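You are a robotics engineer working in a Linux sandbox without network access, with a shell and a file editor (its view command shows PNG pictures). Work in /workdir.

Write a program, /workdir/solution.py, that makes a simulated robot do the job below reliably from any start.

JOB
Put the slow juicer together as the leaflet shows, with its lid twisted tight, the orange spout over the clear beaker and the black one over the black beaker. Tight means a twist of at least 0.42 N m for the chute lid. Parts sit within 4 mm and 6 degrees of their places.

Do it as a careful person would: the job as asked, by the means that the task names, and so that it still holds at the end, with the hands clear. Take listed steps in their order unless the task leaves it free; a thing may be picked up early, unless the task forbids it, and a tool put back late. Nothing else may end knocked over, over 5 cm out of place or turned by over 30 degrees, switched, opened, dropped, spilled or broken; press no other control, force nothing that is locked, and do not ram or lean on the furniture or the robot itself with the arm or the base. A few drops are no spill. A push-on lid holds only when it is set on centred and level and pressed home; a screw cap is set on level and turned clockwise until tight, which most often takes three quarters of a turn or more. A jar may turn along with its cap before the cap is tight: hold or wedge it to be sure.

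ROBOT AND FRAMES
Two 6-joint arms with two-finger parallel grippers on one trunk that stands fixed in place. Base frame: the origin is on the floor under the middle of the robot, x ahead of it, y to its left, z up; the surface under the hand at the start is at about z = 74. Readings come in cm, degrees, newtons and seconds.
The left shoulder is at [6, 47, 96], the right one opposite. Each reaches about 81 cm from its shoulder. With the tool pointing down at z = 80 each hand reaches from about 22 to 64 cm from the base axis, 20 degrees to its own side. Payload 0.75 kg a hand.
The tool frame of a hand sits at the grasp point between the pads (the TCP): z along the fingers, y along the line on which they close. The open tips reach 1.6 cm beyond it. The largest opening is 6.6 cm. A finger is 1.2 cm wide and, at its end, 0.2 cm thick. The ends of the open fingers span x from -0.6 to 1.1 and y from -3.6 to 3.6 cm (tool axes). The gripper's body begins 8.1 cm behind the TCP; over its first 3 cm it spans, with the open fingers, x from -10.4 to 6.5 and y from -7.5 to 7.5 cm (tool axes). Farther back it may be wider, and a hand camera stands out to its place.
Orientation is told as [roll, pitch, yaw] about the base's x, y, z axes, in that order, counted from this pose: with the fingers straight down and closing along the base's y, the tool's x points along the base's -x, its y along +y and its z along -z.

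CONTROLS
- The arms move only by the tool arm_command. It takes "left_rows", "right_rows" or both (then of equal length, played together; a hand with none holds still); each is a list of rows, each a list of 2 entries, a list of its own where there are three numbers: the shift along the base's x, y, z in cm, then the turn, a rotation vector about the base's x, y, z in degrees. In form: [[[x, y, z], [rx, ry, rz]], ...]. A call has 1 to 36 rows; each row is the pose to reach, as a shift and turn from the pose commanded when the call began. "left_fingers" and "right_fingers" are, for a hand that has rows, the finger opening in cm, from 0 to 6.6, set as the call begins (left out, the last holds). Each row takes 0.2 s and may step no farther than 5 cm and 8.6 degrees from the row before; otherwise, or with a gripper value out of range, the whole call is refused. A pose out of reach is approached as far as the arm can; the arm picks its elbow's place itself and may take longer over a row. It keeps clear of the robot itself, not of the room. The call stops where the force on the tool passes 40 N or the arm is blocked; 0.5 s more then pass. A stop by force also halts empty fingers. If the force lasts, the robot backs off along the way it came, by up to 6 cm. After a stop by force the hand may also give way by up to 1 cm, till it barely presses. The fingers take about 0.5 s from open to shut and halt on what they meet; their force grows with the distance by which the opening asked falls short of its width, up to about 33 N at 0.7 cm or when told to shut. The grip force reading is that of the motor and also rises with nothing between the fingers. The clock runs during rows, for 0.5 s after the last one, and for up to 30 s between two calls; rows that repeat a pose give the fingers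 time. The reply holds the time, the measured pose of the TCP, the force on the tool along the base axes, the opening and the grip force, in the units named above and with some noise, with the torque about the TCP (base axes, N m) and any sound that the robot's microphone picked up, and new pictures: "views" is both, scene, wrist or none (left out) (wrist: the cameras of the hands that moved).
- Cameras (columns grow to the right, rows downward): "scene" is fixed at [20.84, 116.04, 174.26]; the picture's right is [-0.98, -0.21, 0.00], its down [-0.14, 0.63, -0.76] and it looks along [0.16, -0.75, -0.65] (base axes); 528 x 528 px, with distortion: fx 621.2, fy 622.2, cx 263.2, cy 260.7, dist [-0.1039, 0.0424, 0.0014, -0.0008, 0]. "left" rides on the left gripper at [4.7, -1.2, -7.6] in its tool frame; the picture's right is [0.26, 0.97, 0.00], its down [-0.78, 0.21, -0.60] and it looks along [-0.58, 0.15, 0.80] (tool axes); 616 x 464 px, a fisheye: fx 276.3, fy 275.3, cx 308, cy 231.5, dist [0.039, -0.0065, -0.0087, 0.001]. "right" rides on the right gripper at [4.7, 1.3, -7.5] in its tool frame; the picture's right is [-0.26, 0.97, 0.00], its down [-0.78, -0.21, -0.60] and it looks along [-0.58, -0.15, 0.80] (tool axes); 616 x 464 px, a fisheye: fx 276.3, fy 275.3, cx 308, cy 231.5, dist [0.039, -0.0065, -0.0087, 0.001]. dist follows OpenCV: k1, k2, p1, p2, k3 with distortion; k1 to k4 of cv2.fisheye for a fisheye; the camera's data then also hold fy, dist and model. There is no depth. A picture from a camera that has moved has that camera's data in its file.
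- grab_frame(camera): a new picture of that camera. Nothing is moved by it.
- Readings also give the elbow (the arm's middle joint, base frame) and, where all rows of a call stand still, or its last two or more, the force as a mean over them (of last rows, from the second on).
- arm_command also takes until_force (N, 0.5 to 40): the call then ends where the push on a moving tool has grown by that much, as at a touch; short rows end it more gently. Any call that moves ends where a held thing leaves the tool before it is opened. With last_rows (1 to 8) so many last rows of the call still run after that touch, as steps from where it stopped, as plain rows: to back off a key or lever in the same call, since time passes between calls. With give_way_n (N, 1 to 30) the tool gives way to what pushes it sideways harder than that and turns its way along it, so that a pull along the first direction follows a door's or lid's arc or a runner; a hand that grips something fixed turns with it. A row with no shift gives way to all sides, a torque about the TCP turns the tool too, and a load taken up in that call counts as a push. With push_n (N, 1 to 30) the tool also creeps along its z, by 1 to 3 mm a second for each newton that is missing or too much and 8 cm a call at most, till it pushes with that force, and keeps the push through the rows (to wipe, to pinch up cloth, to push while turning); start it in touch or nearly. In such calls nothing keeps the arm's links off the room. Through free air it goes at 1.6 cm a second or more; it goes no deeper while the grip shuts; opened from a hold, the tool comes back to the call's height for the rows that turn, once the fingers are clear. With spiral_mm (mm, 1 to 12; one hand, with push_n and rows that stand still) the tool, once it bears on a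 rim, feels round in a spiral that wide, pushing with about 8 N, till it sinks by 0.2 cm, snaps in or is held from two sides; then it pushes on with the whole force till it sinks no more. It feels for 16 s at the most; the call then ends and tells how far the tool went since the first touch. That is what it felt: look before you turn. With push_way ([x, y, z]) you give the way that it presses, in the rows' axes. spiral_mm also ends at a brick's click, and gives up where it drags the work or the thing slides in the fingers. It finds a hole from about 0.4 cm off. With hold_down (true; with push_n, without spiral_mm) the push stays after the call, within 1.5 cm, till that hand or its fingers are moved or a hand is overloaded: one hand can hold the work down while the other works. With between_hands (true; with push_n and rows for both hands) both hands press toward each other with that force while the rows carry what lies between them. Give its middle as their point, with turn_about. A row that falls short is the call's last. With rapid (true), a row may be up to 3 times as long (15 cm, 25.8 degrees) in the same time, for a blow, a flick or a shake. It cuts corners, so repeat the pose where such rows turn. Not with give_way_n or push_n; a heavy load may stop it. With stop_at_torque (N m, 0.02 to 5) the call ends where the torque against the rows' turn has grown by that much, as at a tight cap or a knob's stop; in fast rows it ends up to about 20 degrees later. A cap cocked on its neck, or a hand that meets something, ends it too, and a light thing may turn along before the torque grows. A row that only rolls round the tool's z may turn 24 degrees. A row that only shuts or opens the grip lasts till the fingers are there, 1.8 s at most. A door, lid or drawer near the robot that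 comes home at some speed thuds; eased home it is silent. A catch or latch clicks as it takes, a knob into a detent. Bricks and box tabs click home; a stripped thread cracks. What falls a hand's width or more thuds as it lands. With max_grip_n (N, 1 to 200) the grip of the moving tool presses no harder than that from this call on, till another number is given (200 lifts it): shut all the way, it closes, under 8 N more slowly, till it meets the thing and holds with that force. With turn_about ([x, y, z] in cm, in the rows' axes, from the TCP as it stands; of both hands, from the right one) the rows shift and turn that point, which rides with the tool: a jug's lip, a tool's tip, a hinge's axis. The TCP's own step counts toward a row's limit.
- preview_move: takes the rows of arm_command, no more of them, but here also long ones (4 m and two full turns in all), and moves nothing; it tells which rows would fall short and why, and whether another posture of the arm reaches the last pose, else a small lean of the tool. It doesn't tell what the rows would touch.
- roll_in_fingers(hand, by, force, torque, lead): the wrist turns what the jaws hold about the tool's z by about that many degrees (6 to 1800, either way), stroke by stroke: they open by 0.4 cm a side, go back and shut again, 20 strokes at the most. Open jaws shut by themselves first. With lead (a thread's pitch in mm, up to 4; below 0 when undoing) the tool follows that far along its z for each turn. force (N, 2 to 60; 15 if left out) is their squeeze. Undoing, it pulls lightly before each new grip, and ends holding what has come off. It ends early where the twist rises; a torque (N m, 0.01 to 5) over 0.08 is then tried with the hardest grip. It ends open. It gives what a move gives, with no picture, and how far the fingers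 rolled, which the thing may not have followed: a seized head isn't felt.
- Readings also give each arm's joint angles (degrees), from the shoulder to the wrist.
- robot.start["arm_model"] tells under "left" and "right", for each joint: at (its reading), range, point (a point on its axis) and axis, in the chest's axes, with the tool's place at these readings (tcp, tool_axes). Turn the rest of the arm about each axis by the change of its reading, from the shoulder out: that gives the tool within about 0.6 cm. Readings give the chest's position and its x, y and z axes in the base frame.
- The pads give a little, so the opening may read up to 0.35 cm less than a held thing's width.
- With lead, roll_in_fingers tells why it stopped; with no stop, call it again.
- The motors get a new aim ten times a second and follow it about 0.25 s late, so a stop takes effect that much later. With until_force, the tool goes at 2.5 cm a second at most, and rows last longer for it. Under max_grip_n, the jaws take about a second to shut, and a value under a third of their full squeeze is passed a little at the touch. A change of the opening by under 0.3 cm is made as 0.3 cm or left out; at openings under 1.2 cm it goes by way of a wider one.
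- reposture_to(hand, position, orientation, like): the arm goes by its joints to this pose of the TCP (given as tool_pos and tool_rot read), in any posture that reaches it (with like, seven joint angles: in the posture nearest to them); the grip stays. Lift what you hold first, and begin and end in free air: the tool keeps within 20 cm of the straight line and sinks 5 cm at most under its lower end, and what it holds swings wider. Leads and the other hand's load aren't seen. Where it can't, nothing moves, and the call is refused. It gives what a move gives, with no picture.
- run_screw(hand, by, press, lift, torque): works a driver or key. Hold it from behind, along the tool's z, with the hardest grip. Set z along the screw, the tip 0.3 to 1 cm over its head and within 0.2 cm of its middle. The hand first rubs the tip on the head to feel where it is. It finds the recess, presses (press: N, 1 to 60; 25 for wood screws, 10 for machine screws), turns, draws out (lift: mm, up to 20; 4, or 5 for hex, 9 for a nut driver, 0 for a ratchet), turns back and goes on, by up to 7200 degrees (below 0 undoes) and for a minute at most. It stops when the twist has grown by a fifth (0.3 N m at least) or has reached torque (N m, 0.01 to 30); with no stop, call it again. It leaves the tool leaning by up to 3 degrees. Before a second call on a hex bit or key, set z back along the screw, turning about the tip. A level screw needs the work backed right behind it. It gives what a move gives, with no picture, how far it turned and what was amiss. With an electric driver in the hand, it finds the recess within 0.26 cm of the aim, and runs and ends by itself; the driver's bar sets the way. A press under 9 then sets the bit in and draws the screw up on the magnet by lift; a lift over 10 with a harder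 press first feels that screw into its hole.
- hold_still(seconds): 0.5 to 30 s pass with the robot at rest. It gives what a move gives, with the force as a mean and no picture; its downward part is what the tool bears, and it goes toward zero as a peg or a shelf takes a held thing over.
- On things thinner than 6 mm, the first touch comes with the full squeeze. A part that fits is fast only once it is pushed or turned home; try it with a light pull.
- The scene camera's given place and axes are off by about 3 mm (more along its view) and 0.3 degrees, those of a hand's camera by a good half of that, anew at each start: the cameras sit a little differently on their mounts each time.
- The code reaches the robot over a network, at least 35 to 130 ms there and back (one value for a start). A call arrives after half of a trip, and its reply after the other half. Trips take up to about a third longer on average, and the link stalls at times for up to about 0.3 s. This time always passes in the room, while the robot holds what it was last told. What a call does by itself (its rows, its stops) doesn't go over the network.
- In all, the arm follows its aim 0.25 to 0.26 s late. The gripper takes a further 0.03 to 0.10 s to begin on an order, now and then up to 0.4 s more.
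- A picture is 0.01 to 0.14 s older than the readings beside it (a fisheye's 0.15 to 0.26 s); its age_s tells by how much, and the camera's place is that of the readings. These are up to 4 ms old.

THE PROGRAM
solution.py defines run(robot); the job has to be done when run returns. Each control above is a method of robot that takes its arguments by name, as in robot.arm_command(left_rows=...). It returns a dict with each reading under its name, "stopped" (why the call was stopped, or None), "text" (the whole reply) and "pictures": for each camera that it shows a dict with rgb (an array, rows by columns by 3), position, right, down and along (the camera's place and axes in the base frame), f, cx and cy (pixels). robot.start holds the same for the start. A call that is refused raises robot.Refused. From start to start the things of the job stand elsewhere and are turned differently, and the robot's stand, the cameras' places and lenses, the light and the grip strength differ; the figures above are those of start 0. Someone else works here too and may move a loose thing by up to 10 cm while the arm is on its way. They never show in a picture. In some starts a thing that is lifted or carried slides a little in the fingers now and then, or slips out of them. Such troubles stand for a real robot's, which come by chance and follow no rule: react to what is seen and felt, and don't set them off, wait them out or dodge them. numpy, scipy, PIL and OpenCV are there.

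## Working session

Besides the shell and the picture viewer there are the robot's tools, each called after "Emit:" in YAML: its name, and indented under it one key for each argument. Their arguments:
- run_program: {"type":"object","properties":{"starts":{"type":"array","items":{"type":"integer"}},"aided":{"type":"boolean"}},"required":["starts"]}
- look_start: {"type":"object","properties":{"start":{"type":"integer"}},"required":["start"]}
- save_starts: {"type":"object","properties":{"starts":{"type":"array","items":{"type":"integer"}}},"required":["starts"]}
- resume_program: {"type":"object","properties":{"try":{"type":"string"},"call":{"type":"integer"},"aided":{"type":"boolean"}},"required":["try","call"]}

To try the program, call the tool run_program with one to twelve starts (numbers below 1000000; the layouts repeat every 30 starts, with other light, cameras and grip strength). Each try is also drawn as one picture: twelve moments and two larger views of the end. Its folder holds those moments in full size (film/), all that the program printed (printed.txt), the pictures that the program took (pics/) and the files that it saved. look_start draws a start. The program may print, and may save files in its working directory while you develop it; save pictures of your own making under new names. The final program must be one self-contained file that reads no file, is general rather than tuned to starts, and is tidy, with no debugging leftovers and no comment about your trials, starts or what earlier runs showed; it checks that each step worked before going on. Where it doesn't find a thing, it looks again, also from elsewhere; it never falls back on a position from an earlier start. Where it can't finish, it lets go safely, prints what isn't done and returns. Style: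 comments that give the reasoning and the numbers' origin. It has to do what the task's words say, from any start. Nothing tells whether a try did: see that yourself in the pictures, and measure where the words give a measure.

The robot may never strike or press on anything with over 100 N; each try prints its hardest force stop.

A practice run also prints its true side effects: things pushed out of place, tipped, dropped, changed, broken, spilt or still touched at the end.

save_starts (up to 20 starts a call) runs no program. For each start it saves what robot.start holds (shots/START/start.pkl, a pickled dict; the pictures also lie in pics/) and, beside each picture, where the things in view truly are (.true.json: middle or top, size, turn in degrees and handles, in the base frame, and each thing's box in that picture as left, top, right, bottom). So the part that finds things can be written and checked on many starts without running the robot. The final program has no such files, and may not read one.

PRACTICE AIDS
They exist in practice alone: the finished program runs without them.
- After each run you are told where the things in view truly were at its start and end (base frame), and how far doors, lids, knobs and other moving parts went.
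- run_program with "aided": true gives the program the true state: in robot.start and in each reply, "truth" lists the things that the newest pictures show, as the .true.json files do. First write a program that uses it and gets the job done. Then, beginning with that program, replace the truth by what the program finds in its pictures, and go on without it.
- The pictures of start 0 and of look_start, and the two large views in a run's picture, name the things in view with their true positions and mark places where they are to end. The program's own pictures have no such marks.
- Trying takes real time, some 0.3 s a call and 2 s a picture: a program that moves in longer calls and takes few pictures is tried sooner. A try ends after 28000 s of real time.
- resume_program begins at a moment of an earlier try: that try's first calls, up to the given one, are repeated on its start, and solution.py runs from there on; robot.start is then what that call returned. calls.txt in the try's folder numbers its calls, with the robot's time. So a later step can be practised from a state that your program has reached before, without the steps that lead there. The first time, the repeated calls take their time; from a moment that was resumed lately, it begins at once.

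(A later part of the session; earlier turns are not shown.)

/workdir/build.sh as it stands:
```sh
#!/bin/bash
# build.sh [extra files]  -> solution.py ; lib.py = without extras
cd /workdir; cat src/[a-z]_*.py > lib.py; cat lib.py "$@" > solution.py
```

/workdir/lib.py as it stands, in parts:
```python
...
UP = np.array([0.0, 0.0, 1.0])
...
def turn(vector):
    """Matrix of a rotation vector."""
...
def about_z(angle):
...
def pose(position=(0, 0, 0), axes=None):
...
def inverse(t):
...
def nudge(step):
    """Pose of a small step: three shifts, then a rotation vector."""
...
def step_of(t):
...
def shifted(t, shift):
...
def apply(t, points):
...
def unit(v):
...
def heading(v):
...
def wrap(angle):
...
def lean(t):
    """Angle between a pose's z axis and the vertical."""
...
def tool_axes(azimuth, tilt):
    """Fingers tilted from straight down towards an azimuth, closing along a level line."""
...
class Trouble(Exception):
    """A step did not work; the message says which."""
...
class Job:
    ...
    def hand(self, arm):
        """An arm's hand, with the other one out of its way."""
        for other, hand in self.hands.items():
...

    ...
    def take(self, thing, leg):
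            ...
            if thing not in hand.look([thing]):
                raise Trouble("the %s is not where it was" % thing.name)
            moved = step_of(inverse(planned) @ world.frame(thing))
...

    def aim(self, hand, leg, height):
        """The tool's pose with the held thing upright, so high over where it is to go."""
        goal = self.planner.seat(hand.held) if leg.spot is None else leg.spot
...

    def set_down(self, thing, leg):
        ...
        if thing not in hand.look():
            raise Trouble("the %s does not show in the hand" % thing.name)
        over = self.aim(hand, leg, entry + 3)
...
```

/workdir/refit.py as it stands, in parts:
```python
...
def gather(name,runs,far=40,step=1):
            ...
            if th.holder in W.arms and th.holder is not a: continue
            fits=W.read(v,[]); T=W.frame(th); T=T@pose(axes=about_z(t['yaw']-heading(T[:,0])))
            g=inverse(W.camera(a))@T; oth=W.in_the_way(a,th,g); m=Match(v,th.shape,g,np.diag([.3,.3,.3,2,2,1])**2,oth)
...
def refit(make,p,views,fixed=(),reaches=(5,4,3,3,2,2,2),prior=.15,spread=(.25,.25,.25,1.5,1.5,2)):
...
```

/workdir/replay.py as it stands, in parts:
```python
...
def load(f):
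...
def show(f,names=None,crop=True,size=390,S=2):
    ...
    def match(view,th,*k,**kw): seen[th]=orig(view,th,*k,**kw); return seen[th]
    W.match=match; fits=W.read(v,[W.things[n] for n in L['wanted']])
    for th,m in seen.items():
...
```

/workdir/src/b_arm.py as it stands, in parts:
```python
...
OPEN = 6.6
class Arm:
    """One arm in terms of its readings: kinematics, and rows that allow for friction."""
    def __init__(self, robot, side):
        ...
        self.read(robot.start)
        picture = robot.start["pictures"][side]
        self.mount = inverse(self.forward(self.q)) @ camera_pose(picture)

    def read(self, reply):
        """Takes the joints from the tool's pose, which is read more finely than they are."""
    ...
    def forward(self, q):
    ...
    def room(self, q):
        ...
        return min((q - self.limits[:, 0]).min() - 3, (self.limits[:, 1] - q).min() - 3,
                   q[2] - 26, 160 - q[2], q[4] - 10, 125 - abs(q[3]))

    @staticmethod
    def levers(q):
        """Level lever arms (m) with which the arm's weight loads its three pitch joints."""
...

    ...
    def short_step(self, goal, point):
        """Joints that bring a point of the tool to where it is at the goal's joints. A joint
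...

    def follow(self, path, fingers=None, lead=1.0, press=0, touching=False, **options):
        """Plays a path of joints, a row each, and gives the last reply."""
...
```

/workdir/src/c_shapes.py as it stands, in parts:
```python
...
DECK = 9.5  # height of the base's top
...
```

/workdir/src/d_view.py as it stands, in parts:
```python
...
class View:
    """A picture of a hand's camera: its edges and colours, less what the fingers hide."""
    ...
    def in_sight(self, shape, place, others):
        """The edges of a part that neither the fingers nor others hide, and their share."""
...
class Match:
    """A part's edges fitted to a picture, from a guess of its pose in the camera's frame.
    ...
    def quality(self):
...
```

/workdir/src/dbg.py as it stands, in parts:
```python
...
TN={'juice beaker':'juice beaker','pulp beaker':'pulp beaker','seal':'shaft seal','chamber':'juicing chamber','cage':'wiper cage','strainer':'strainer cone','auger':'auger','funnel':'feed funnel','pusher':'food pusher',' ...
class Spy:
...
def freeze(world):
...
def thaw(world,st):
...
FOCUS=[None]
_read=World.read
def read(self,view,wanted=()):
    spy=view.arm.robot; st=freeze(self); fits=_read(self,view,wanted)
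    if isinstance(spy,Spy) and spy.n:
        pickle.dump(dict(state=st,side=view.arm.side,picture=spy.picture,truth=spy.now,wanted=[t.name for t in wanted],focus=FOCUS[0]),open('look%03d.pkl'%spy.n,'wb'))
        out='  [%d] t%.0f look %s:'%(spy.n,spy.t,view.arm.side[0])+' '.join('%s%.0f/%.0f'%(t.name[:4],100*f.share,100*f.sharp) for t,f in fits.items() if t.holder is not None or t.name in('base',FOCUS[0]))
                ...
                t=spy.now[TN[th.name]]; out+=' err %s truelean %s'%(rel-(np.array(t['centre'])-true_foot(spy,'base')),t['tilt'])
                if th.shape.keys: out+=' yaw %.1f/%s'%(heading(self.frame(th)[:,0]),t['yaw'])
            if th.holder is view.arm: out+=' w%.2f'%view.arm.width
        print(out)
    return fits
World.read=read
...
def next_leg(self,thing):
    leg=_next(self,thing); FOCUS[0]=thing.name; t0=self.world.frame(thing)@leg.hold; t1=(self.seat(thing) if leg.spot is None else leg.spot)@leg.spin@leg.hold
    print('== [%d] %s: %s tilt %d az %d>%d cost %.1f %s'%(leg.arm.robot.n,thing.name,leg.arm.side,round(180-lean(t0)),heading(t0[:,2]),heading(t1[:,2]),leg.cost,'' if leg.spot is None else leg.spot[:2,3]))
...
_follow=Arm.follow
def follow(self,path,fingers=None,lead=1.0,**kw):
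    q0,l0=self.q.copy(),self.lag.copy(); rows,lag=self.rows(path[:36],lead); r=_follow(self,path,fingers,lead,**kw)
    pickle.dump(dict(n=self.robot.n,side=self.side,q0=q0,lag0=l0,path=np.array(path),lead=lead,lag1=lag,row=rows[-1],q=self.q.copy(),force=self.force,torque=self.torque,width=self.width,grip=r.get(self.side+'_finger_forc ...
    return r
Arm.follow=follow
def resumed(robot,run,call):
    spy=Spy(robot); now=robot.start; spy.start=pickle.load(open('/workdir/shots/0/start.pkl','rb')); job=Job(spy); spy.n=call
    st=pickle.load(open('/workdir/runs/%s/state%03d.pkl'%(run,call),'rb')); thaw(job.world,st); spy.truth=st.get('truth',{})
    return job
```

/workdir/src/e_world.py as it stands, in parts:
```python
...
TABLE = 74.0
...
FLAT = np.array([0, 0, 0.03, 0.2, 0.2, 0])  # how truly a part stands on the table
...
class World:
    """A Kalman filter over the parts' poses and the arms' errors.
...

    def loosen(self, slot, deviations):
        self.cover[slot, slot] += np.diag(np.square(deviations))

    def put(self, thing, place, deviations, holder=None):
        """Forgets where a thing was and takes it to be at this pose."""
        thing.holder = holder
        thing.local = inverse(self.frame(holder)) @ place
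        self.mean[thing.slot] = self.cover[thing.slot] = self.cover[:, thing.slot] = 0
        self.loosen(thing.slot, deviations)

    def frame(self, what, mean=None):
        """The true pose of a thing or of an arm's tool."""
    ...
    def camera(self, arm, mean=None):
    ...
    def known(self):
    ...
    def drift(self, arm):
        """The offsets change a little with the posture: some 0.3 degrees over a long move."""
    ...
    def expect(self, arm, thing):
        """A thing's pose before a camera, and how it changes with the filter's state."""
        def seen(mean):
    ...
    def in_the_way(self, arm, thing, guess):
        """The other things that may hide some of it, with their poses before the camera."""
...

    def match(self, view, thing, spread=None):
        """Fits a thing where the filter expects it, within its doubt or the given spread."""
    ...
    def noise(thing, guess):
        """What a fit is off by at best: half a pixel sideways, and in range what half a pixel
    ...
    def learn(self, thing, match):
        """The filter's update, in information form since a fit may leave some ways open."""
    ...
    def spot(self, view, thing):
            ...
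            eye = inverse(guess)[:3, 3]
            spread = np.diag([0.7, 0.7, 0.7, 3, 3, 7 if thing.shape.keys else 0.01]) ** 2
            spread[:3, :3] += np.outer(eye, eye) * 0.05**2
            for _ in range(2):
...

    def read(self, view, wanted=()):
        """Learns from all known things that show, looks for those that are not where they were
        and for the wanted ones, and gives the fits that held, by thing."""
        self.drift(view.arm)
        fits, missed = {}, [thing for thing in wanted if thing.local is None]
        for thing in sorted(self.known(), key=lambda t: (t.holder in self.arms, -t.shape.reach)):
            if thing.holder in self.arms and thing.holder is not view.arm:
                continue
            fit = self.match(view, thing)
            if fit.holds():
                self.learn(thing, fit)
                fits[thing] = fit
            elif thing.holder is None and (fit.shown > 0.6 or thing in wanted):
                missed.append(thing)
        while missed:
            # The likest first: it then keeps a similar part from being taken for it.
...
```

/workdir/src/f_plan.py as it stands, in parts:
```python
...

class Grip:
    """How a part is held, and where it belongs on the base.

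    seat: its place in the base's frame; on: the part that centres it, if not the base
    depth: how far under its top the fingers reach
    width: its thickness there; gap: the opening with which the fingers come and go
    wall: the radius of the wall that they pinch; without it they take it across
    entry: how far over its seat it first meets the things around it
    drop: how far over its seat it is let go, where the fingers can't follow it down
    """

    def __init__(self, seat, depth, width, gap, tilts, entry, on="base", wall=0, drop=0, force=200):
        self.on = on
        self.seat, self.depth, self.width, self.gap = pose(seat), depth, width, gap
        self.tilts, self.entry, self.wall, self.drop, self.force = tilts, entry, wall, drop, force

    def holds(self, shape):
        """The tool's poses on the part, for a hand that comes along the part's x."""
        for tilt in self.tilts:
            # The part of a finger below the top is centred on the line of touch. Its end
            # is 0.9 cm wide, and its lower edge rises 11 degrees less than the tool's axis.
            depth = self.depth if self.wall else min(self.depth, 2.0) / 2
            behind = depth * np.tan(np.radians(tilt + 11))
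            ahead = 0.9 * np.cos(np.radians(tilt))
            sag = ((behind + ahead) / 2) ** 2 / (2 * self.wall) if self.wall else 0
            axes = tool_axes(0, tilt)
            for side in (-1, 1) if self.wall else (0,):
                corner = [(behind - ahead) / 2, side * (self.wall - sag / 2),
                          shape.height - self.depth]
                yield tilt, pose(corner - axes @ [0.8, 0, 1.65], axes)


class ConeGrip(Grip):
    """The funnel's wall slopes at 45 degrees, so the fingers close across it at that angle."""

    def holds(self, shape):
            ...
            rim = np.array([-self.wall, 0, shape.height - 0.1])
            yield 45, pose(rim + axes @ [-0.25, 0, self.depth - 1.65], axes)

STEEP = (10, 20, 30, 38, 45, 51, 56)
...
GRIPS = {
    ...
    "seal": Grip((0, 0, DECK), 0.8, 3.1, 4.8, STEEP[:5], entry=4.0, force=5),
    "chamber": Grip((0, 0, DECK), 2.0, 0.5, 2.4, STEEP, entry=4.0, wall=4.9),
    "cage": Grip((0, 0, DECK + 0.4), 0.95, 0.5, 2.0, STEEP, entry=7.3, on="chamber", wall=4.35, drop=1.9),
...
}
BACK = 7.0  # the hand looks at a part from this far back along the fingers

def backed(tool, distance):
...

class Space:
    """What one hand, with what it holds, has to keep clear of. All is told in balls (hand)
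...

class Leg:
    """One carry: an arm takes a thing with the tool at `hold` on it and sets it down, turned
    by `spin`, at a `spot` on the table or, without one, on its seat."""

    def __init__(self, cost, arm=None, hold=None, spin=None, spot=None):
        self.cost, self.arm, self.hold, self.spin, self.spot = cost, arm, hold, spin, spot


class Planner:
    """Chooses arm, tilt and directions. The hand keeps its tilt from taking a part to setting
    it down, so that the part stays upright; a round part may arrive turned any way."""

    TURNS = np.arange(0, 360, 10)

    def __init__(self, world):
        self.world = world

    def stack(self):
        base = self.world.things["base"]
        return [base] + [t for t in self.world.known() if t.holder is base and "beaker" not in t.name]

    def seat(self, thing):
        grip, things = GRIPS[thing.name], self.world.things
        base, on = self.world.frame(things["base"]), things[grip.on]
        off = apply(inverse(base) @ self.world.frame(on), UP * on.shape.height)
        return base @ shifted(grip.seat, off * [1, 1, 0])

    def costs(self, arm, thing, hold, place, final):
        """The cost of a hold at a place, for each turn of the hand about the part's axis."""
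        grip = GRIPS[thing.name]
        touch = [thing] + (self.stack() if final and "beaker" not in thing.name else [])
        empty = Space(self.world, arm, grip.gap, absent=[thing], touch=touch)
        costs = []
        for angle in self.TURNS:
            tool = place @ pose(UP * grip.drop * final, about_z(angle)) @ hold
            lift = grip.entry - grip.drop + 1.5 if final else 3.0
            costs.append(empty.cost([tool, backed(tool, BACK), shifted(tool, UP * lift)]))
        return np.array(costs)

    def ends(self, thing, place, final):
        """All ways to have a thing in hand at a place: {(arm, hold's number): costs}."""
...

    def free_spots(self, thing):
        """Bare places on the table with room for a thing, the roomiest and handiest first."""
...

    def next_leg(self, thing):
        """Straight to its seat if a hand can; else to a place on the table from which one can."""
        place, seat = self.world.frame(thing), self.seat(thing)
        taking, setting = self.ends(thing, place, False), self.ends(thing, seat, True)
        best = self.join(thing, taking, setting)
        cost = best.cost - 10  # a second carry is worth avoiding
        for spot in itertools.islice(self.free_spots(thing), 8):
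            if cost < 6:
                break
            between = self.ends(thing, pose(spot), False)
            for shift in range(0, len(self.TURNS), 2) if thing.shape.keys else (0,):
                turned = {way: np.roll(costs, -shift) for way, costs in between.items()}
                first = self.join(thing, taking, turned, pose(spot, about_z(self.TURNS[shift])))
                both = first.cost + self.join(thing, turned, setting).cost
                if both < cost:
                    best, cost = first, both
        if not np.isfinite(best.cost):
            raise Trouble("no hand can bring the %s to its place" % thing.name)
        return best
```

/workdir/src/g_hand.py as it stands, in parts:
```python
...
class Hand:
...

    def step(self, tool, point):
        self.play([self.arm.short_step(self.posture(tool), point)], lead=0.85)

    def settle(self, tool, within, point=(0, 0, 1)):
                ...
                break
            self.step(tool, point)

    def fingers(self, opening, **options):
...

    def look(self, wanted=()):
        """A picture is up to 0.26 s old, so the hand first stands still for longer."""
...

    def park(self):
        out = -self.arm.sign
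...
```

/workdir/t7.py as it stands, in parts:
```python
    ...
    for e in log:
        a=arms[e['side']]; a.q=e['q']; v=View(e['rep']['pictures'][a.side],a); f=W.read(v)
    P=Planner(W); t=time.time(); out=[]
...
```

```bash
cd /workdir; python - <<'E'
def sub(f,a,b,n=1):
    s=open(f).read(); assert a in s,(f,a); open(f,'w').write(s.replace(a,b) if n==0 else s.replace(a,b,n))
f='src/e_world.py'
sub(f,'''    def loosen(self, slot, deviations):
        self.cover[slot, slot] += np.diag(np.square(deviations))
''','''    def loosen(self, slot, deviations, pivot=(0, 0, 0)):
        """Adds doubt; that of a thing's turn is about a pivot in its own frame."""
        root = np.diag(np.array(deviations, float))
        root[:3, 3:] = np.radians(np.cross(pivot, root[3:, 3:])).T
        self.cover[slot, slot] += root @ root.T
''')
sub(f,'''    def put(self, thing, place, deviations, holder=None):
        """Forgets where a thing was and takes it to be at this pose."""
        thing.holder = holder
        thing.local = inverse(self.frame(holder)) @ place
        self.mean[thing.slot] = self.cover[thing.slot] = self.cover[:, thing.slot] = 0
        self.loosen(thing.slot, deviations)
''','''    def pivot(self, thing):
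        """The point about which a thing would turn: between the pads, or else its middle."""
        if thing.holder in self.arms:
            return apply(inverse(self.frame(thing)) @ self.frame(thing.holder), UP)
        return UP * thing.shape.height / 2

    def put(self, thing, place, deviations, holder=None):
        """Forgets where a thing was and takes it to be at this pose."""
        thing.holder = holder
        thing.local = inverse(self.frame(holder)) @ place
        self.mean[thing.slot] = self.cover[thing.slot] = self.cover[:, thing.slot] = 0
        self.loosen(thing.slot, deviations, self.pivot(thing))
''')
s=open(f).read(); i=s.index('    def match(self'); j=s.index('    @staticmethod\n    def noise')
s=s[:i]+'''    def match(self, view, thing):
        """Fits a thing where the filter expects it, within its doubt."""
        guess, change = self.expect(view.arm, thing)
        spread = change @ self.cover @ change.T + self.noise(thing, guess)
        if thing.shape.round:
            spread[5] = spread[:, 5] = 0
            spread[5, 5] = 1e-4
        match = Match(view, thing.shape, guess, spread, self.in_the_way(view.arm, thing, guess))
        match.change = change
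        return match

    def regain(self, view, thing, first):
        """Fits a thing that may have slid in the fingers or got stuck on its way down, from
        many guesses; the auger's go all round. Keeps the best if it clearly beats the first."""
        if thing.holder is None:
            wide = FLAT + [0.4, 0.4, 0, 0, 0, 6]
        else:
            wide = np.array([0.4, 0.4, 0.7, 8, 8, 8])
        place, pivot = self.frame(thing), pose(self.pivot(thing))
        before = thing.local, self.mean.copy(), self.cover.copy()
        dice, best = np.random.default_rng(0), (first.quality() + 0.04, None, first)
        for k in range(16):
            step = wide * dice.standard_normal(6) * (k % 2)
            guess = place @ pivot @ nudge(step) @ inverse(pivot)
            if thing.shape.bead:
                guess = guess @ pose(axes=about_z(k // 2 * 45 + k % 2 * 22))
            self.put(thing, guess, np.r_[0.7 * wide[:5], 1.5 * wide[5]], thing.holder)
            fit = self.match(view, thing)
            if fit.holds() and fit.quality() > best[0]:
                best = fit.quality(), (thing.local, self.mean.copy(), self.cover.copy()), fit
        thing.local, self.mean, self.cover = best[1] or before
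        return best[2]

'''+s[j:]
s=s.replace('''            spread = np.diag([0.7, 0.7, 0.7, 3, 3, 7 if thing.shape.keys else 0.01]) ** 2
''','''            spread = np.diag([0.7, 0.7, 0.7, 3, 3, 0.01 if thing.shape.round else 7]) ** 2
''')
s=s.replace('''            fit = self.match(view, thing)
            if fit.holds():
                self.learn(thing, fit)
                fits[thing] = fit
            elif''','''            fit = self.match(view, thing)
            if thing is focus and fit.quality() < 0.8:
                fit = self.regain(view, thing, fit)
            if fit.holds():
                self.learn(thing, fit)
                fits[thing] = fit
            elif''')
s=s.replace('''    def read(self, view, wanted=()):
        """Learns from all known things that show, looks for those that are not where they were
        and for the wanted ones, and gives the fits that held, by thing."""
        self.drift(view.arm)
        fits, missed = {}, [thing for thing in wanted if thing.local is None]
        for thing in sorted(self.known(), key=lambda t: (t.holder in self.arms, -t.shape.reach)):''','''    def read(self, view, focus=None):
        """Learns from all known things that show, looks for the others, with most care for one
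        of them, and gives the fits that held, by thing."""
        self.drift(view.arm)
        fits, missed = {}, [thing for thing in self.things.values() if thing.local is None]
        for thing in sorted(self.known(), key=lambda t: (t is focus, -t.shape.reach)):''')
s=s.replace("(fit.shown > 0.6 or thing in wanted)","(fit.shown > 0.6 or thing is focus)")
open(f,'w').write(s)

f='src/b_arm.py'
sub(f,"q[2] - 26,","q[2] - 30,")

f='src/f_plan.py'
s=open(f).read(); i=s.index('class Grip:'); j=s.index('class ConeGrip')
s=s[:i]+'''class Grip:
    """How a part is held, and where it belongs on the base.

    seat: its place in the base's frame; on: the part that centres it
    depth: how far under its top the fingers reach
    width: its thickness there; gap: the opening with which the fingers come and go
    wall: the radius of the wall that they pinch; without it they take it across
    entry: how far over its seat it first meets the things around it
    drop: how far over its seat it is let go, where the fingers can't follow it down
    turn: the least turn after which it fits its seat again
    """

    def __init__(self, seat, depth, width, gap, tilts, entry,
                 on="base", wall=0, drop=0, turn=1, force=200):
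        self.seat, self.depth, self.width, self.gap = pose(seat), depth, width, gap
        self.tilts, self.entry, self.on, self.wall = tilts, entry, on, wall
        self.drop, self.turn, self.force = drop, turn, force

    def holds(self, shape):
        """The tool's poses on the part, for a hand that comes along the part's x."""
        for tilt in self.tilts:
            # The part of a finger below the top is centred on the line of touch. Its end
            # is 0.9 cm wide, and its lower edge rises 11 degrees less than the tool's axis.
            depth = self.depth if self.wall else 0.7 * self.depth
            behind = min(depth * np.tan(np.radians(tilt + 11)), 9 if self.wall else 2.8)
            ahead = 0.9 * np.cos(np.radians(tilt))
            sag = ((behind + ahead) / 2) ** 2 / (2 * self.wall) if self.wall else 0
            axes = tool_axes(0, tilt)
            for side in (-1, 1) if self.wall else (0,):
                corner = [(behind - ahead) / 2, side * (self.wall - sag / 2),
                          shape.height - self.depth]
                yield pose(corner - axes @ [0.8, 0, 1.65], axes)


'''+s[j:]
s=s.replace("            yield 45, pose(rim","            yield pose(rim")
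i=s.index('    "chamber": Grip('); j=s.index('BACK = 7.0')
s=s[:i]+'''    "chamber": Grip((0, 0, DECK), 2.0, 0.3, 2.4, STEEP, entry=4.0, wall=4.9, turn=360),
    "cage": Grip((0, 0, DECK + 0.4), 0.95, 0.4, 2.0, STEEP, entry=7.3, on="chamber", wall=4.35,
                 drop=1.9),
    "strainer": Grip((0, 0, DECK + 0.4), 0.95, 0.3, 2.0, STEEP, entry=7.3, wall=3.9, drop=1.4),
    "auger": Grip((0, 0, DECK + 0.95), 1.3, 1.5, 3.4, STEEP, entry=6.7, turn=60),
    "lid": Grip((0, 0, DECK + 7.0), 4.9, 4.8, OPEN, STEEP, entry=1.2, on="chamber"),
    "funnel": ConeGrip((0, 0, DECK + 11.9), 1.7, 0.3, 2.0, (), entry=1.7, on="lid", wall=4.5),
    "pusher": Grip((0, 0, DECK + 8.6), 1.7, 2.7, 4.4, STEEP, entry=6.8, on="lid"),
}
'''+s[j:]
s=s.replace('''class Space:''','''def matched(place, hold, planned, turn):
    """The tool's pose at a hold on a part, turned about the part's axis, by a multiple of a
    turn, as near as it goes to a planned pose."""
    spin = wrap(heading(planned[:, 1]) - heading((place @ hold)[:, 1]))
    return place @ pose(axes=about_z(turn * round(spin / turn))) @ hold


class Space:''')
i=s.index('class Leg:'); j=s.index('    def free_spots')
s=s[:i]+'''class Leg:
    """One carry: an arm takes a thing with the tool at `hold` on it and sets it down at a
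    `spot` on the table or, without one, on its seat; `taking` and `setting` are the tool's
    planned poses."""

    def __init__(self, cost, arm=None, hold=None, taking=None, setting=None, spot=None):
        self.cost, self.arm, self.hold, self.spot = cost, arm, hold, spot
        self.taking, self.setting = taking, setting


class Planner:
    """Chooses arm, tilt and directions. The hand keeps its tilt from taking a part to setting
    it down, so that the part stays upright; a round part may arrive turned any way."""

    TURNS = [pose(axes=about_z(angle)) for angle in range(0, 360, 10)]

    def __init__(self, world):
        self.world, self.base = world, world.things["base"]

    def seat(self, thing):
        grip = GRIPS[thing.name]
        base, on = self.world.frame(self.base), self.world.things[grip.on]
        off = apply(inverse(base) @ self.world.frame(on), UP * on.shape.height)
        return base @ shifted(grip.seat, off * [1, 1, 0])

    def space(self, arm, thing, seated):
        """The room for the fingers about a thing; on the stack they work close to the rest."""
        touch = [thing]
        if seated and "beaker" not in thing.name:
            touch += [t for t in self.world.known() if self.base in (t, t.holder)
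                      and "beaker" not in t.name]
        return Space(self.world, arm, GRIPS[thing.name].gap, absent=[thing], touch=touch)

    def holds(self, thing):
        return [(arm, hold) for arm in self.world.arms
                for hold in GRIPS[thing.name].holds(thing.shape)]

    def costs(self, thing, holds, place, seated):
        """The cost of each hold at a place, for each turn of the hand about the part's axis."""
        grip = GRIPS[thing.name]
        lift = UP * (grip.entry - grip.drop + 1.5 if seated else 3.0)
        spaces = {arm: self.space(arm, thing, seated) for arm in self.world.arms}
        costs = np.array([[spaces[arm].cost([tool, backed(tool, BACK), shifted(tool, lift)])
                           for tool in (place @ spin @ hold for spin in self.TURNS)]
                          for arm, hold in holds])
        if seated and thing.shape.bead:  # the auger may have to be turned 30 degrees either way
            costs += np.mean([np.roll(np.minimum(costs, 40), k, 1) for k in range(-3, 4)], 0)
        return costs + [[((150 - lean(hold)) / 25) ** 2] for _, hold in holds]

    def join(self, thing, holds, place, first, goal, second, spot=None):
        """The best leg from a place to a goal, given the costs at both; it may cost infinity."""
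        total = first[:, :, None] + second[:, None, :]
        if thing.shape.keys:
            total = np.where(np.eye(len(self.TURNS)), total, np.inf)
        k, i, j = np.unravel_index(total.argmin(), total.shape)
        arm, hold = holds[k]
        return Leg(total[k, i, j], arm, self.TURNS[i] @ hold, place @ self.TURNS[i] @ hold,
                   goal @ self.TURNS[j] @ hold, spot)

'''+s[j:]
i=s.index('    def next_leg')
s=s[:i]+'''    def next_leg(self, thing):
        """Straight to its seat if a hand can; else to a place on the table from which one can."""
        place = self.world.frame(thing)
        seat = shifted(self.seat(thing), UP * GRIPS[thing.name].drop)
        fresh = holds = self.holds(thing)
        last = setting = self.costs(thing, fresh, seat, True)
        if thing.holder in self.world.arms:
            holds = [(thing.holder, inverse(place) @ self.world.frame(thing.holder))]
            taking = np.where(np.arange(len(self.TURNS)), np.inf, 0)[None]
            setting = self.costs(thing, holds, seat, True)
        else:
            taking = self.costs(thing, holds, place, thing.holder is self.base)
        best = self.join(thing, holds, place, taking, seat, setting)
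        cost = best.cost - 10  # a second carry is worth avoiding
        for middle in itertools.islice(self.free_spots(thing), 8):
            if cost < 6:
                break
            leaving = self.costs(thing, fresh, pose(middle), False)
            coming = leaving if holds is fresh else self.costs(thing, holds, pose(middle), False)
            for k in range(0, len(self.TURNS), 2) if thing.shape.keys else (0,):
                spot = pose(middle) @ self.TURNS[k]
                first = self.join(thing, holds, place, taking, spot, np.roll(coming, -k, 1), spot)
                second = self.join(thing, fresh, spot, np.roll(leaving, -k, 1), seat, last)
                if first.cost + second.cost < cost:
                    best, cost = first, first.cost + second.cost
        if not np.isfinite(best.cost):
            raise Trouble("no hand can bring the %s to its place" % thing.name)
        return best

    def stroke(self, lid):
        """A leg that turns the seated lid clockwise, as far as goes well, and by how much."""
        place, holds = pose(self.world.frame(lid)[:3, 3]), self.holds(lid)
        costs = self.costs(lid, holds, place, True)
        arcs = np.array([np.max([np.roll(costs, k, 1) for k in range(n + 1)], 0) - 1.2 * n
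                         for n in range(2, 9)])
        n, k, i = np.unravel_index(arcs.argmin(), arcs.shape)
        if not np.isfinite(arcs[n, k, i]):
            raise Trouble("no hand can turn the lid")
        arm, hold = holds[k]
        return Leg(arcs[n, k, i], arm, hold, place @ self.TURNS[i] @ hold), 10 * (n + 2)
'''
open(f,'w').write(s)

f='src/g_hand.py'
s=open(f).read()
s=s.replace('''    def step(self, tool, point):
        self.play([self.arm.short_step(self.posture(tool), point)], lead=0.85)
''','''    def step(self, tool, point, **options):
        self.play([self.arm.short_step(self.posture(tool), point)], lead=0.85, **options)
''')
s=s.replace("            self.step(tool, point)\n","            self.step(tool, point, touching=True)\n")
i=s.index('    def look(self'); j=s.index('    def park')
s=s[:i]+'''    def look(self, focus=None):
        """Whether a thing, or the one in the hand, was seen. A picture is up to 0.26 s old,
        so the hand first stands still for longer."""
        self.arm.read(self.arm.robot.hold_still(seconds=0.5))
        picture = self.arm.robot.grab_frame(camera=self.arm.side)["pictures"][self.arm.side]
        self.view, focus = View(picture, self.arm), focus or self.held
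        if self.held:
            self.world.loosen(self.held.slot, [0.1] * 3 + [1.5] * 3, self.world.pivot(self.held))
        return focus in self.world.read(self.view, focus)

    def sight(self, tool, thing):
        """How well a thing would show from a pose: its edges in sight, the nearer the better."""
        now, self.arm.q = self.arm.q, self.posture(tool)
        place = inverse(self.world.camera(self.arm)) @ self.world.frame(thing)
        others = self.world.in_the_way(self.arm, thing, place)
        self.arm.q = now
        edges = self.view.in_sight(thing.shape, place, others)[0]
        return np.sqrt(len(edges)) / np.linalg.norm(place[:3, 3])

    def vantage(self, tool, thing):
        """The pose near a given one from which a thing shows best, past what the hand holds."""
        ahead, space = unit(tool[:3, 2] * [1, 1, 0]), self.space()
        shifts = [aside * np.cross(UP, ahead) - back * ahead + up * UP for aside, back, up
                  in itertools.product((-10, -6, -3, 0, 3, 6, 10), (0, 3, 7), (0, 4))]
        worth = [self.sight(shifted(tool, shift), thing) * (1 - 0.025 * np.linalg.norm(shift))
                 if space.cost([shifted(tool, shift)]) < 12 else 0 for shift in shifts]
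        return shifted(tool, shifts[np.argmax(worth)]) if max(worth) else tool

'''+s[j:]
open(f,'w').write(s)
E
cat > src/h_job.py <<'E'


# ---------------------------------------------------------------- the job

# Lookouts 34 cm over the table, as (x, y towards the hand's own side, azimuth inwards, tilt).
# The camera's clear part of the picture covers some 50 by 20 cm from there.
LOOKOUTS = [(35, 14, 35, 3), (50, 24, 15, 12), (50, 42, 0, 8), (36, 38, 0, 0)]
# Where a part that catches on a rim is tried next, in cm from where it seems to belong.
TRIES = [(0, 0), (0, 0), (0.2, 0.1), (-0.2, -0.1), (-0.1, 0.2), (0.1, -0.2)]
TIGHT = 0.56  # N m: the 0.42 asked for, and the 0.14 by which a reading may be off


class Job:
    def __init__(self, robot):
        arms = [Arm(robot, "left"), Arm(robot, "right")]
        self.world = World(arms)
        self.planner = Planner(self.world)
        self.hands = {arm: Hand(arm, self.world) for arm in arms}
        self.things = self.world.things
        self.base = self.things["base"]
        self.active = self.hands[arms[0]]
        for arm in arms:
            self.world.read(View(robot.start["pictures"][arm.side], arm))

    def hand(self, arm):
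        """An arm's hand, with the other one out of its way."""
        if self.active.arm is not arm:
            self.active.park()
            self.active = self.hands[arm]
        return self.active

    def survey(self):
        for arm in self.hands:
            hand, out = self.hand(arm), -arm.sign
            for x, y, azimuth, tilt in LOOKOUTS:
                hand.travel(pose([x, out * y + 5, TABLE + 34], tool_axes(-out * azimuth, tilt)))
                hand.look()

    def find(self, thing):
        self.survey()
        if thing.local is None:
            raise Trouble("the %s is nowhere to be seen" % thing.name)

    def grasp(self, thing, leg):
        """Closes the fingers on a thing, after a look from above and one from close by."""
        hand, grip, world = self.hand(leg.arm), GRIPS[thing.name], self.world
        above = backed(leg.taking, BACK)
        hand.travel(shifted(above, UP * max(0, TABLE + 12 - above[2, 3])), fingers=OPEN)
        near = np.clip((grip.depth + 0.6) / -leg.taking[2, 2], 2.5, BACK)
        for distance in (near, 0):
            if thing.holder is None:
                world.loosen(thing.slot, [0.25, 0.25, 0, 0, 0, 1.5])
            if not hand.look(thing):
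                world.forget(thing)
                raise Trouble("the %s is not where it was" % thing.name)
            tool = matched(world.frame(thing), leg.hold, leg.taking, 360 if thing.shape.keys else 1)
            moved = step_of(inverse(leg.taking) @ tool)
            if np.linalg.norm(moved[:3]) > 2 or np.linalg.norm(moved[3:]) > 12:
                raise Trouble("the %s has moved" % thing.name)
            hand.straight(backed(tool, distance), pace=2.0 if distance else 1.0,
                          fingers=max(grip.gap, 4.0) if distance else grip.gap)
        hand.settle(tool, 0.15)
        self.close(hand, thing)

    def close(self, hand, thing):
        grip = GRIPS[thing.name]
        hand.fingers(0, max_grip_n=grip.force)
        if not max(0.12, grip.width - 0.5) < hand.arm.width < grip.width + 0.4:
            raise Trouble("the fingers have not closed well on the %s" % thing.name)

    def take(self, thing, leg):
        self.grasp(thing, leg)
        hand, lift = self.active, 3.0
        if thing.holder is self.base:
            lift = max(GRIPS[thing.name].entry + 1.5 - self.offset(thing)[2, 3], 1.5)
        self.world.put(thing, self.world.frame(thing), [0.25, 0.25, 0.2, 3, 3, 4], leg.arm)
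        hand.straight(shifted(hand.tool, lift * UP))

    def offset(self, thing):
        """A thing's pose in the frame of its seat."""
        return inverse(self.planner.seat(thing)) @ self.world.frame(thing)

    def seated(self, thing):
        """The other parts are centred by what they sit on; a beaker only by the hand, and it
        is allowed the 4 mm of the job less the 1 mm that the pictures may be off."""
        off, middle = self.offset(thing), UP * thing.shape.height / 2
        shift = apply(off, middle) - middle
        return (np.hypot(*shift[:2]) < (0.28 if "beaker" in thing.name else 0.55)
                and abs(shift[2]) < 0.4 and lean(off) < 3.5
                and not (thing.shape.keys and abs(heading(off[:, 0])) > 6))

    def aim(self, leg, height, aside=(0, 0)):
        """The tool's pose with the held thing upright, so high over where it is to go."""
        thing = self.active.held
        goal = self.planner.seat(thing) if leg.spot is None else leg.spot
        return matched(shifted(goal, (*aside, height)), inverse(self.active.in_hand()),
                       leg.setting, GRIPS[thing.name].turn)

    def height(self, leg):
        """How high the held thing's underside is over where it is to go."""
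        hand = self.active
        return -hand.miss(self.aim(leg, 0), hand.in_hand()[:3, 3])[2]

    def lower(self, leg, lowest, aside=(0, 0), spin=0):
        """Lowers the held thing in short steps, each aimed afresh, till it is that low or
        bears on something: the arm then stays 0.8 cm behind, which makes about 4 N."""
        hand, height = self.active, self.height(leg)
        foot = hand.in_hand()[:3, 3]
        while height > lowest:
            height = max(height - 0.55, lowest)
            tool = self.aim(leg, height, aside) @ pose(foot) @ pose(
                axes=turn(spin * hand.in_hand()[:3, 2])) @ pose(-foot)
            hand.step(tool, foot, touching=True)
            if hand.miss(tool, foot)[2] < -0.8:
                break

    def wind_in(self, leg):
        """The auger's socket is six-sided: resting on the shaft, it is turned till it sinks."""
        hand, top = self.active, self.height(leg)
        axis, start = pose(self.world.frame(hand.held)[:3, 3]), hand.tool
        aimed = wrap(heading(leg.setting[:, 1]) - heading(start[:, 1]))
        way = np.sign(aimed) or 1
        turns = np.r_[np.arange(4, 13, 4), np.arange(8, -13, -4)] * -way
        turns = np.r_[turns, np.arange(turns[-1], aimed + 34 * way, 4 * way)[1:],
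                      np.arange(aimed + 30 * way, aimed - 34 * way, -4 * way)]
        for angle in turns:
            hand.play([hand.posture(axis @ pose(axes=about_z(angle)) @ inverse(axis) @ start)],
                      press=5)
            if self.height(leg) < top - 0.45:
                return angle
        return None

    def insert(self, leg, entry, drop):
        """Brings the held thing down; where it catches, looks again and tries a little aside."""
        hand, thing = self.active, self.active.held
        height, lowest = entry + 0.5, drop - 0.25 if drop else -1.0
        for aside in TRIES:
            tool = self.aim(leg, height, aside)
            hand.straight(tool)
            hand.settle(tool, 0.1, hand.in_hand()[:3, 3])
            self.lower(leg, lowest, aside)
            if thing.shape.bead and leg.spot is None and 2.2 < self.height(leg) < 3.4:
                spin = self.wind_in(leg)
                if spin is not None:
                    self.lower(leg, lowest, aside, spin)
            if self.height(leg) > drop + 0.5:
                hand.look()
            if self.height(leg) < drop + 0.5:
                return
            height = self.height(leg) + 0.9
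        raise Trouble("the %s does not go down" % thing.name)

    def set_down(self, thing, leg):
        hand, grip, world = self.active, GRIPS[thing.name], self.world
        entry, drop = (grip.entry, grip.drop) if leg.spot is None else (0.3, 0)
        if not hand.look():
            raise Trouble("the %s does not show in the hand" % thing.name)
        over = self.aim(leg, entry + 3)
        hand.travel(hand.vantage(over, self.things[grip.on]) if leg.spot is None else over)
        hand.look()
        hand.travel(self.aim(leg, entry + 1.5))
        hand.look()
        self.insert(leg, entry, drop)
        place = self.aim(leg, 0) @ hand.in_hand()
        hand.fingers(grip.gap, max_grip_n=200)
        if leg.spot is None:
            world.put(thing, place, [0.25, 0.25, 0.3, 2.5, 2.5, 4], self.base)
        else:
            world.put(thing, place, FLAT + [0.3, 0.3, 0, 0, 0, 4])
        self.withdraw(thing)

    def withdraw(self, thing):
        """Draws the fingers back, and looks at the thing that they have let go."""
        hand = self.active
        hand.straight(backed(hand.tool, 3), pace=0.8)
        hand.straight(backed(hand.tool, BACK - 3), fingers=OPEN)
        for _ in range(2):
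            if hand.look(thing):
                return
            hand.travel(hand.vantage(shifted(hand.tool, 4 * UP), thing))
        self.world.forget(thing)
        raise Trouble("the %s does not show where it was put" % thing.name)

    def recover(self):
        """Frees the hand after a mishap; it keeps what it still holds."""
        hand = self.active
        if hand.held and hand.arm.width < 0.12:
            self.world.forget(hand.held)
        if not hand.held:
            hand.fingers(min(hand.arm.width + 1.7, OPEN), max_grip_n=200)
        for _ in range(6):
            if hand.space().clearance(hand.arm.q) > 1.0:
                break
            way = UP if hand.held else -hand.tool[:3, 2]
            hand.arm.follow(hand.line(shifted(hand.tool, 2 * way)))

    def fit(self, thing):
        """Brings a part to its seat, in as many carries as that takes."""
        for _ in range(8):
            try:
                if thing.local is None:
                    self.find(thing)
                leg = self.planner.next_leg(thing)
                if thing.holder is not leg.arm:
                    self.take(thing, leg)
                self.set_down(thing, leg)
                if leg.spot is None and self.seated(thing):
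                    return self.settle(thing)
            except Trouble as trouble:
                print("Trying again:", trouble)
                self.recover()
        raise Trouble("the %s is not in its place" % thing.name)

    def settle(self, thing, sunk=0):
        """A seated part stands level at a known height, which helps the later pictures."""
        off, middle = self.offset(thing), UP * thing.shape.height / 2
        place = pose([*apply(off, middle)[:2], -sunk], about_z(heading(off[:, 0])))
        self.world.put(thing, self.planner.seat(thing) @ place, [0.12, 0.12, 0.06, 0.4, 0.4, 2], self.base)

    def tighten(self):
        """Screws the lid down in strokes. The chamber's spout comes up against the base's rim,
        which keeps it from turning along."""
        lid = self.things["lid"]
        leg, arc = self.planner.stroke(lid)
        self.grasp(lid, leg)
        hand, twist = self.active, 0

        def turned(angle, up=0):
            axis = pose(self.world.frame(lid)[:3, 3])
            return hand.posture(shifted(axis, up * UP) @ pose(axes=about_z(angle)) @ inverse(axis) @ start)

        for _ in range(12):
            start, angle, peak = hand.tool, 0, twist
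            while angle > -arc and twist < TIGHT:
                angle -= 6 if peak < 0.15 else 3
                hand.play([turned(angle)], press=8 + 30 * peak)
                twist = hand.arm.torque[2] - 0.12
                peak = max(peak, twist)
            if twist >= TIGHT:
                break
            hand.fingers(OPEN)
            hand.play([turned(a, 0.5) for a in np.r_[np.arange(angle, 0, 5.0), 0]])
            hand.look(lid)
            tool = matched(self.world.frame(lid), leg.hold, leg.taking, 1)
            hand.straight(tool)
            hand.settle(tool, 0.2)
            self.close(hand, lid)
        start = hand.tool
        hand.play([hand.arm.q, turned(3), turned(5.5)])
        hand.fingers(OPEN)
        self.withdraw(lid)
        self.settle(lid, 0.3)
E
python - <<'E'
def sub(f,a,b,n=1):
    s=open(f).read(); assert a in s,(f,a); open(f,'w').write(s.replace(a,b) if n==0 else s.replace(a,b,n))
sub('/workdir/src/e_world.py','''    def frame(self, what''','''    def forget(self, thing):
        thing.holder = thing.local = None

    def frame(self, what''')
f='/workdir/src/dbg.py'
sub(f,"def read(self,view,wanted=()):\n    spy=view.arm.robot; st=freeze(self); fits=_read(self,view,wanted)","def read(self,view,focus=None):\n    spy=view.arm.robot; st=freeze(self); fits=_read(self,view,focus)")
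sub(f,"wanted=[t.name for t in wanted],focus=FOCUS[0])","asked=focus and focus.name,focus=FOCUS[0])")
sub(f,"if th.shape.keys: out","if not th.shape.round: out")
sub(f,"t0=self.world.frame(thing)@leg.hold; t1=(self.seat(thing) if leg.spot is None else leg.spot)@leg.spin@leg.hold","t0,t1=leg.taking,leg.setting")
s=open(f).read(); i=s.index('def follow(self'); j=s.index('Arm.follow=follow')
s=s[:i]+'''def follow(self,path,fingers=None,lead=1.0,**kw):
    q0,l0,s0=self.q.copy(),self.lag.copy(),self.strain.copy(); r=_follow(self,path,fingers,lead,**kw)
    pickle.dump(dict(n=self.robot.n,side=self.side,q0=q0,lag0=l0,strain0=s0,path=np.array(path),lead=lead,lag1=self.lag.copy(),strain1=self.strain.copy(),q=self.q.copy(),force=self.force,torque=self.torque,width=self.width,grip=r.get(self.side+'_finger_force'),stopped=r['stopped'],short=any('reach' in k for k in r),kw=kw),open('moves.pkl','ab'))
    if kw.get('press'): print('    [%d] press %.0f az %.1f z %.2f F %s T %s w%.2f'%(self.robot.n,kw['press'],heading(self.forward(self.q)[:,2]),self.forward(self.q)[2,3],self.force,self.torque,self.width))
    return r
'''+s[j:]
s+='''
_lower=Job.lower
def lower(self,leg,lowest,aside=(0,0),spin=0):
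    hand=self.active; log=[]; step=hand.step
    def spy(tool,foot,**kw): step(tool,foot,**kw); m=hand.miss(tool,foot); log.append('%.1f(%.0f,%.0f,%.0f)'%(self.height(leg),*(10*m)))
    hand.step=spy
    try: _lower(self,leg,lowest,aside,spin)
    finally: del hand.step; print('   [%d] down'%hand.arm.robot.n,aside,' '.join(log),'F',hand.arm.force)
Job.lower=lower
_seated=Job.seated
def seated(self,thing):
    ok=_seated(self,thing); off=self.offset(thing); m=UP*thing.shape.height/2; t=self.active.arm.robot.truth.get(TN[thing.name],{})
    print('   %s %s off %s lean %.1f yaw %.1f | true %s tilt %s yaw %s'%('SEATED' if ok else 'NOT SEATED',thing.name,apply(off,m)-m,lean(off),heading(off[:,0]),t.get('centre'),t.get('tilt'),t.get('yaw'))); return ok
Job.seated=seated
_stroke=Planner.stroke
def stroke(self,lid):
    leg,arc=_stroke(self,lid); print('== [%d] stroke %s tilt %d az %d arc %d cost %.1f'%(leg.arm.robot.n,leg.arm.side,round(180-lean(leg.taking)),heading(leg.taking[:,2]),arc,leg.cost))
    pickle.dump(dict(freeze(self.world),truth=leg.arm.robot.truth),open('state%03d.pkl'%leg.arm.robot.n,'wb')); return leg,arc
Planner.stroke=stroke
'''
s=s.replace("thaw(job.world,st); spy.truth=st.get('truth',{})","thaw(job.world,st); spy.truth=st.get('truth',{})\n    job.active=min(job.hands.values(),key=lambda h:abs(h.tool[1,3]))")
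s=s.replace("        print(out)\n","            if FOCUS[0]=='lid' and 'juicing chamber' in spy.now: c=spy.now['juicing chamber']; out+=' | cham %s y%s t%s est y%.1f lid %s y%s'%(c['centre'],c['yaw'],c['tilt'],heading(self.frame(self.things['chamber'])[:,0]),spy.truth['chute lid']['centre'],spy.truth['chute lid']['yaw'])\n        print(out)\n")
open(f,'w').write(s)
sub('/workdir/replay.py',"fits=W.read(v,[W.things[n] for n in L['wanted']])","fits=W.read(v,W.things.get(L.get('asked',L['focus'])))")
sub('/workdir/refit.py',"W.read(v,[])","W.read(v)")
E
cat > src/e5.py <<'E'
def run(robot):
    job=resumed(robot,'010_start30',228)
    for n in ['auger','lid']:
        job.fit(job.things[n])
    job.tighten()
    for h in job.hands.values(): h.park()
E
./build.sh src/dbg.py src/e5.py; cat > t8.py <<'E'
from replay import *
for n in (231,234,240,243,246,261):
    L,W,a,v=load('runs/011_start30/look%03d.pkl'%n); th=W.things['auger']; t=time.time(); f=W.read(v,th); T=W.frame(th)
    print(n,th in f and round(f[th].quality(),2),'yaw %.0f'%heading(T[:,0]),L['truth']['auger']['yaw'],'lean %.1f'%lean(T),apply(T,UP*3.85)-W.frame(W.things['base'])[:3,3]+[48,-2,74]-L['truth']['auger']['centre'],'%.1fs'%(time.time()-t))
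P=Planner(W); t=time.time(); L,W,a,v=load('runs/011_start30/look231.pkl'); P=Planner(W); leg=P.next_leg(W.things['auger']); print(leg.cost,leg.arm.side,lean(leg.hold),heading(leg.setting[:,2]),time.time()-t)
L,W,a,v=load('runs/011_start30/look388.pkl'); P=Planner(W); leg,arc=P.stroke(W.things['lid']); print(leg.cost,leg.arm.side,lean(leg.hold),heading(leg.taking[:,2]),arc)
E
python t8.py
```

```text
231 0.84 yaw 68 73.0 lean 0.3 [-0.18 -0.21  0.03] 0.7s
234 0.84 yaw 47 73.0 lean 0.1 [-0.30 -0.24  0.05] 0.7s
240 0.75 yaw 1 73.0 lean 0.5 [-0.40 -0.12  0.24] 0.7s
243 0.73 yaw 173 173.0 lean 4.5 [-0.17 -0.13  0.31] 0.9s
246 0.8 yaw 106 172.0 lean 3.1 [-0.02 -0.20  0.38] 0.9s
261 False yaw 100 147.0 lean 0.1 [ 1.40  0.62 -1.95] 0.9s
1.405800617823537 right 150.0 49.47259168464738 0.23444342613220215
-9.252739359360978 right 150.0 90.0 80
```

```bash
cd /workdir; python - <<'E'
def sub(f,a,b,n=1):
    s=open(f).read(); assert a in s,(f,a); open(f,'w').write(s.replace(a,b) if n==0 else s.replace(a,b,n))
sub('src/e_world.py',"if thing is focus and fit.quality() < 0.8:","if thing is focus and fit.quality() < (0.68 if thing.holder in self.arms else 0.85):")
E
cat > src/e6.py <<'E'
def run(robot):
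    job=Job(Spy(robot)); job.survey(); W=job.world; dice=np.random.default_rng(int(abs(robot.start['left_tool_pos'][0])*100))
    print('grip', [ (a.side, a.robot.arm_command(**{a.side+'_rows':[[[0,0,0],[0,0,0]]],a.side+'_fingers':0})[a.side+'_finger_force']) for a in W.arms])
    for arm in W.arms[::-1]:
        hand=job.hand(arm)
        for name,n in (('auger',6),('seal',3),('pusher',2),('cage',2),('strainer',1),('funnel',2),('chamber',3),('lid',2),('juice beaker',1),('pulp beaker',1),('base',2)):
            th=W.things[name]
            if th.local is None: print('missing',name); continue
            P=W.frame(th)[:3,3]; side='left' if P[1]>3 else 'right'
            if side!=arm.side and name!='base': continue
            FOCUS[0]=name; sp=Space(W,arm,OPEN); C=[]
            for az in range(-180,180,10):
                for tilt in (10,25,40,55):
                    for d in (2.5,5):
                        T=backed(pose(P+UP*th.shape.height,tool_axes(az,tilt)),d+(2 if name in('base','chamber','lid') else 0))
                        if sp.cost([T])<9: C.append(T)
            got=[]
            for k in range(n):
                if not C: break
                T=C[dice.integers(len(C))] if not got else max(C,key=lambda T:min(np.linalg.norm(T[:3,2]-G[:3,2]) for G in got))
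                got.append(T)
            for T in sorted(got,key=lambda T:heading(T[:,2])):
                try: hand.travel(T,fingers=OPEN); hand.look()
                except Trouble as t: print(t)
E
./build.sh src/dbg.py src/e6.py
```

```text
(no output)
```

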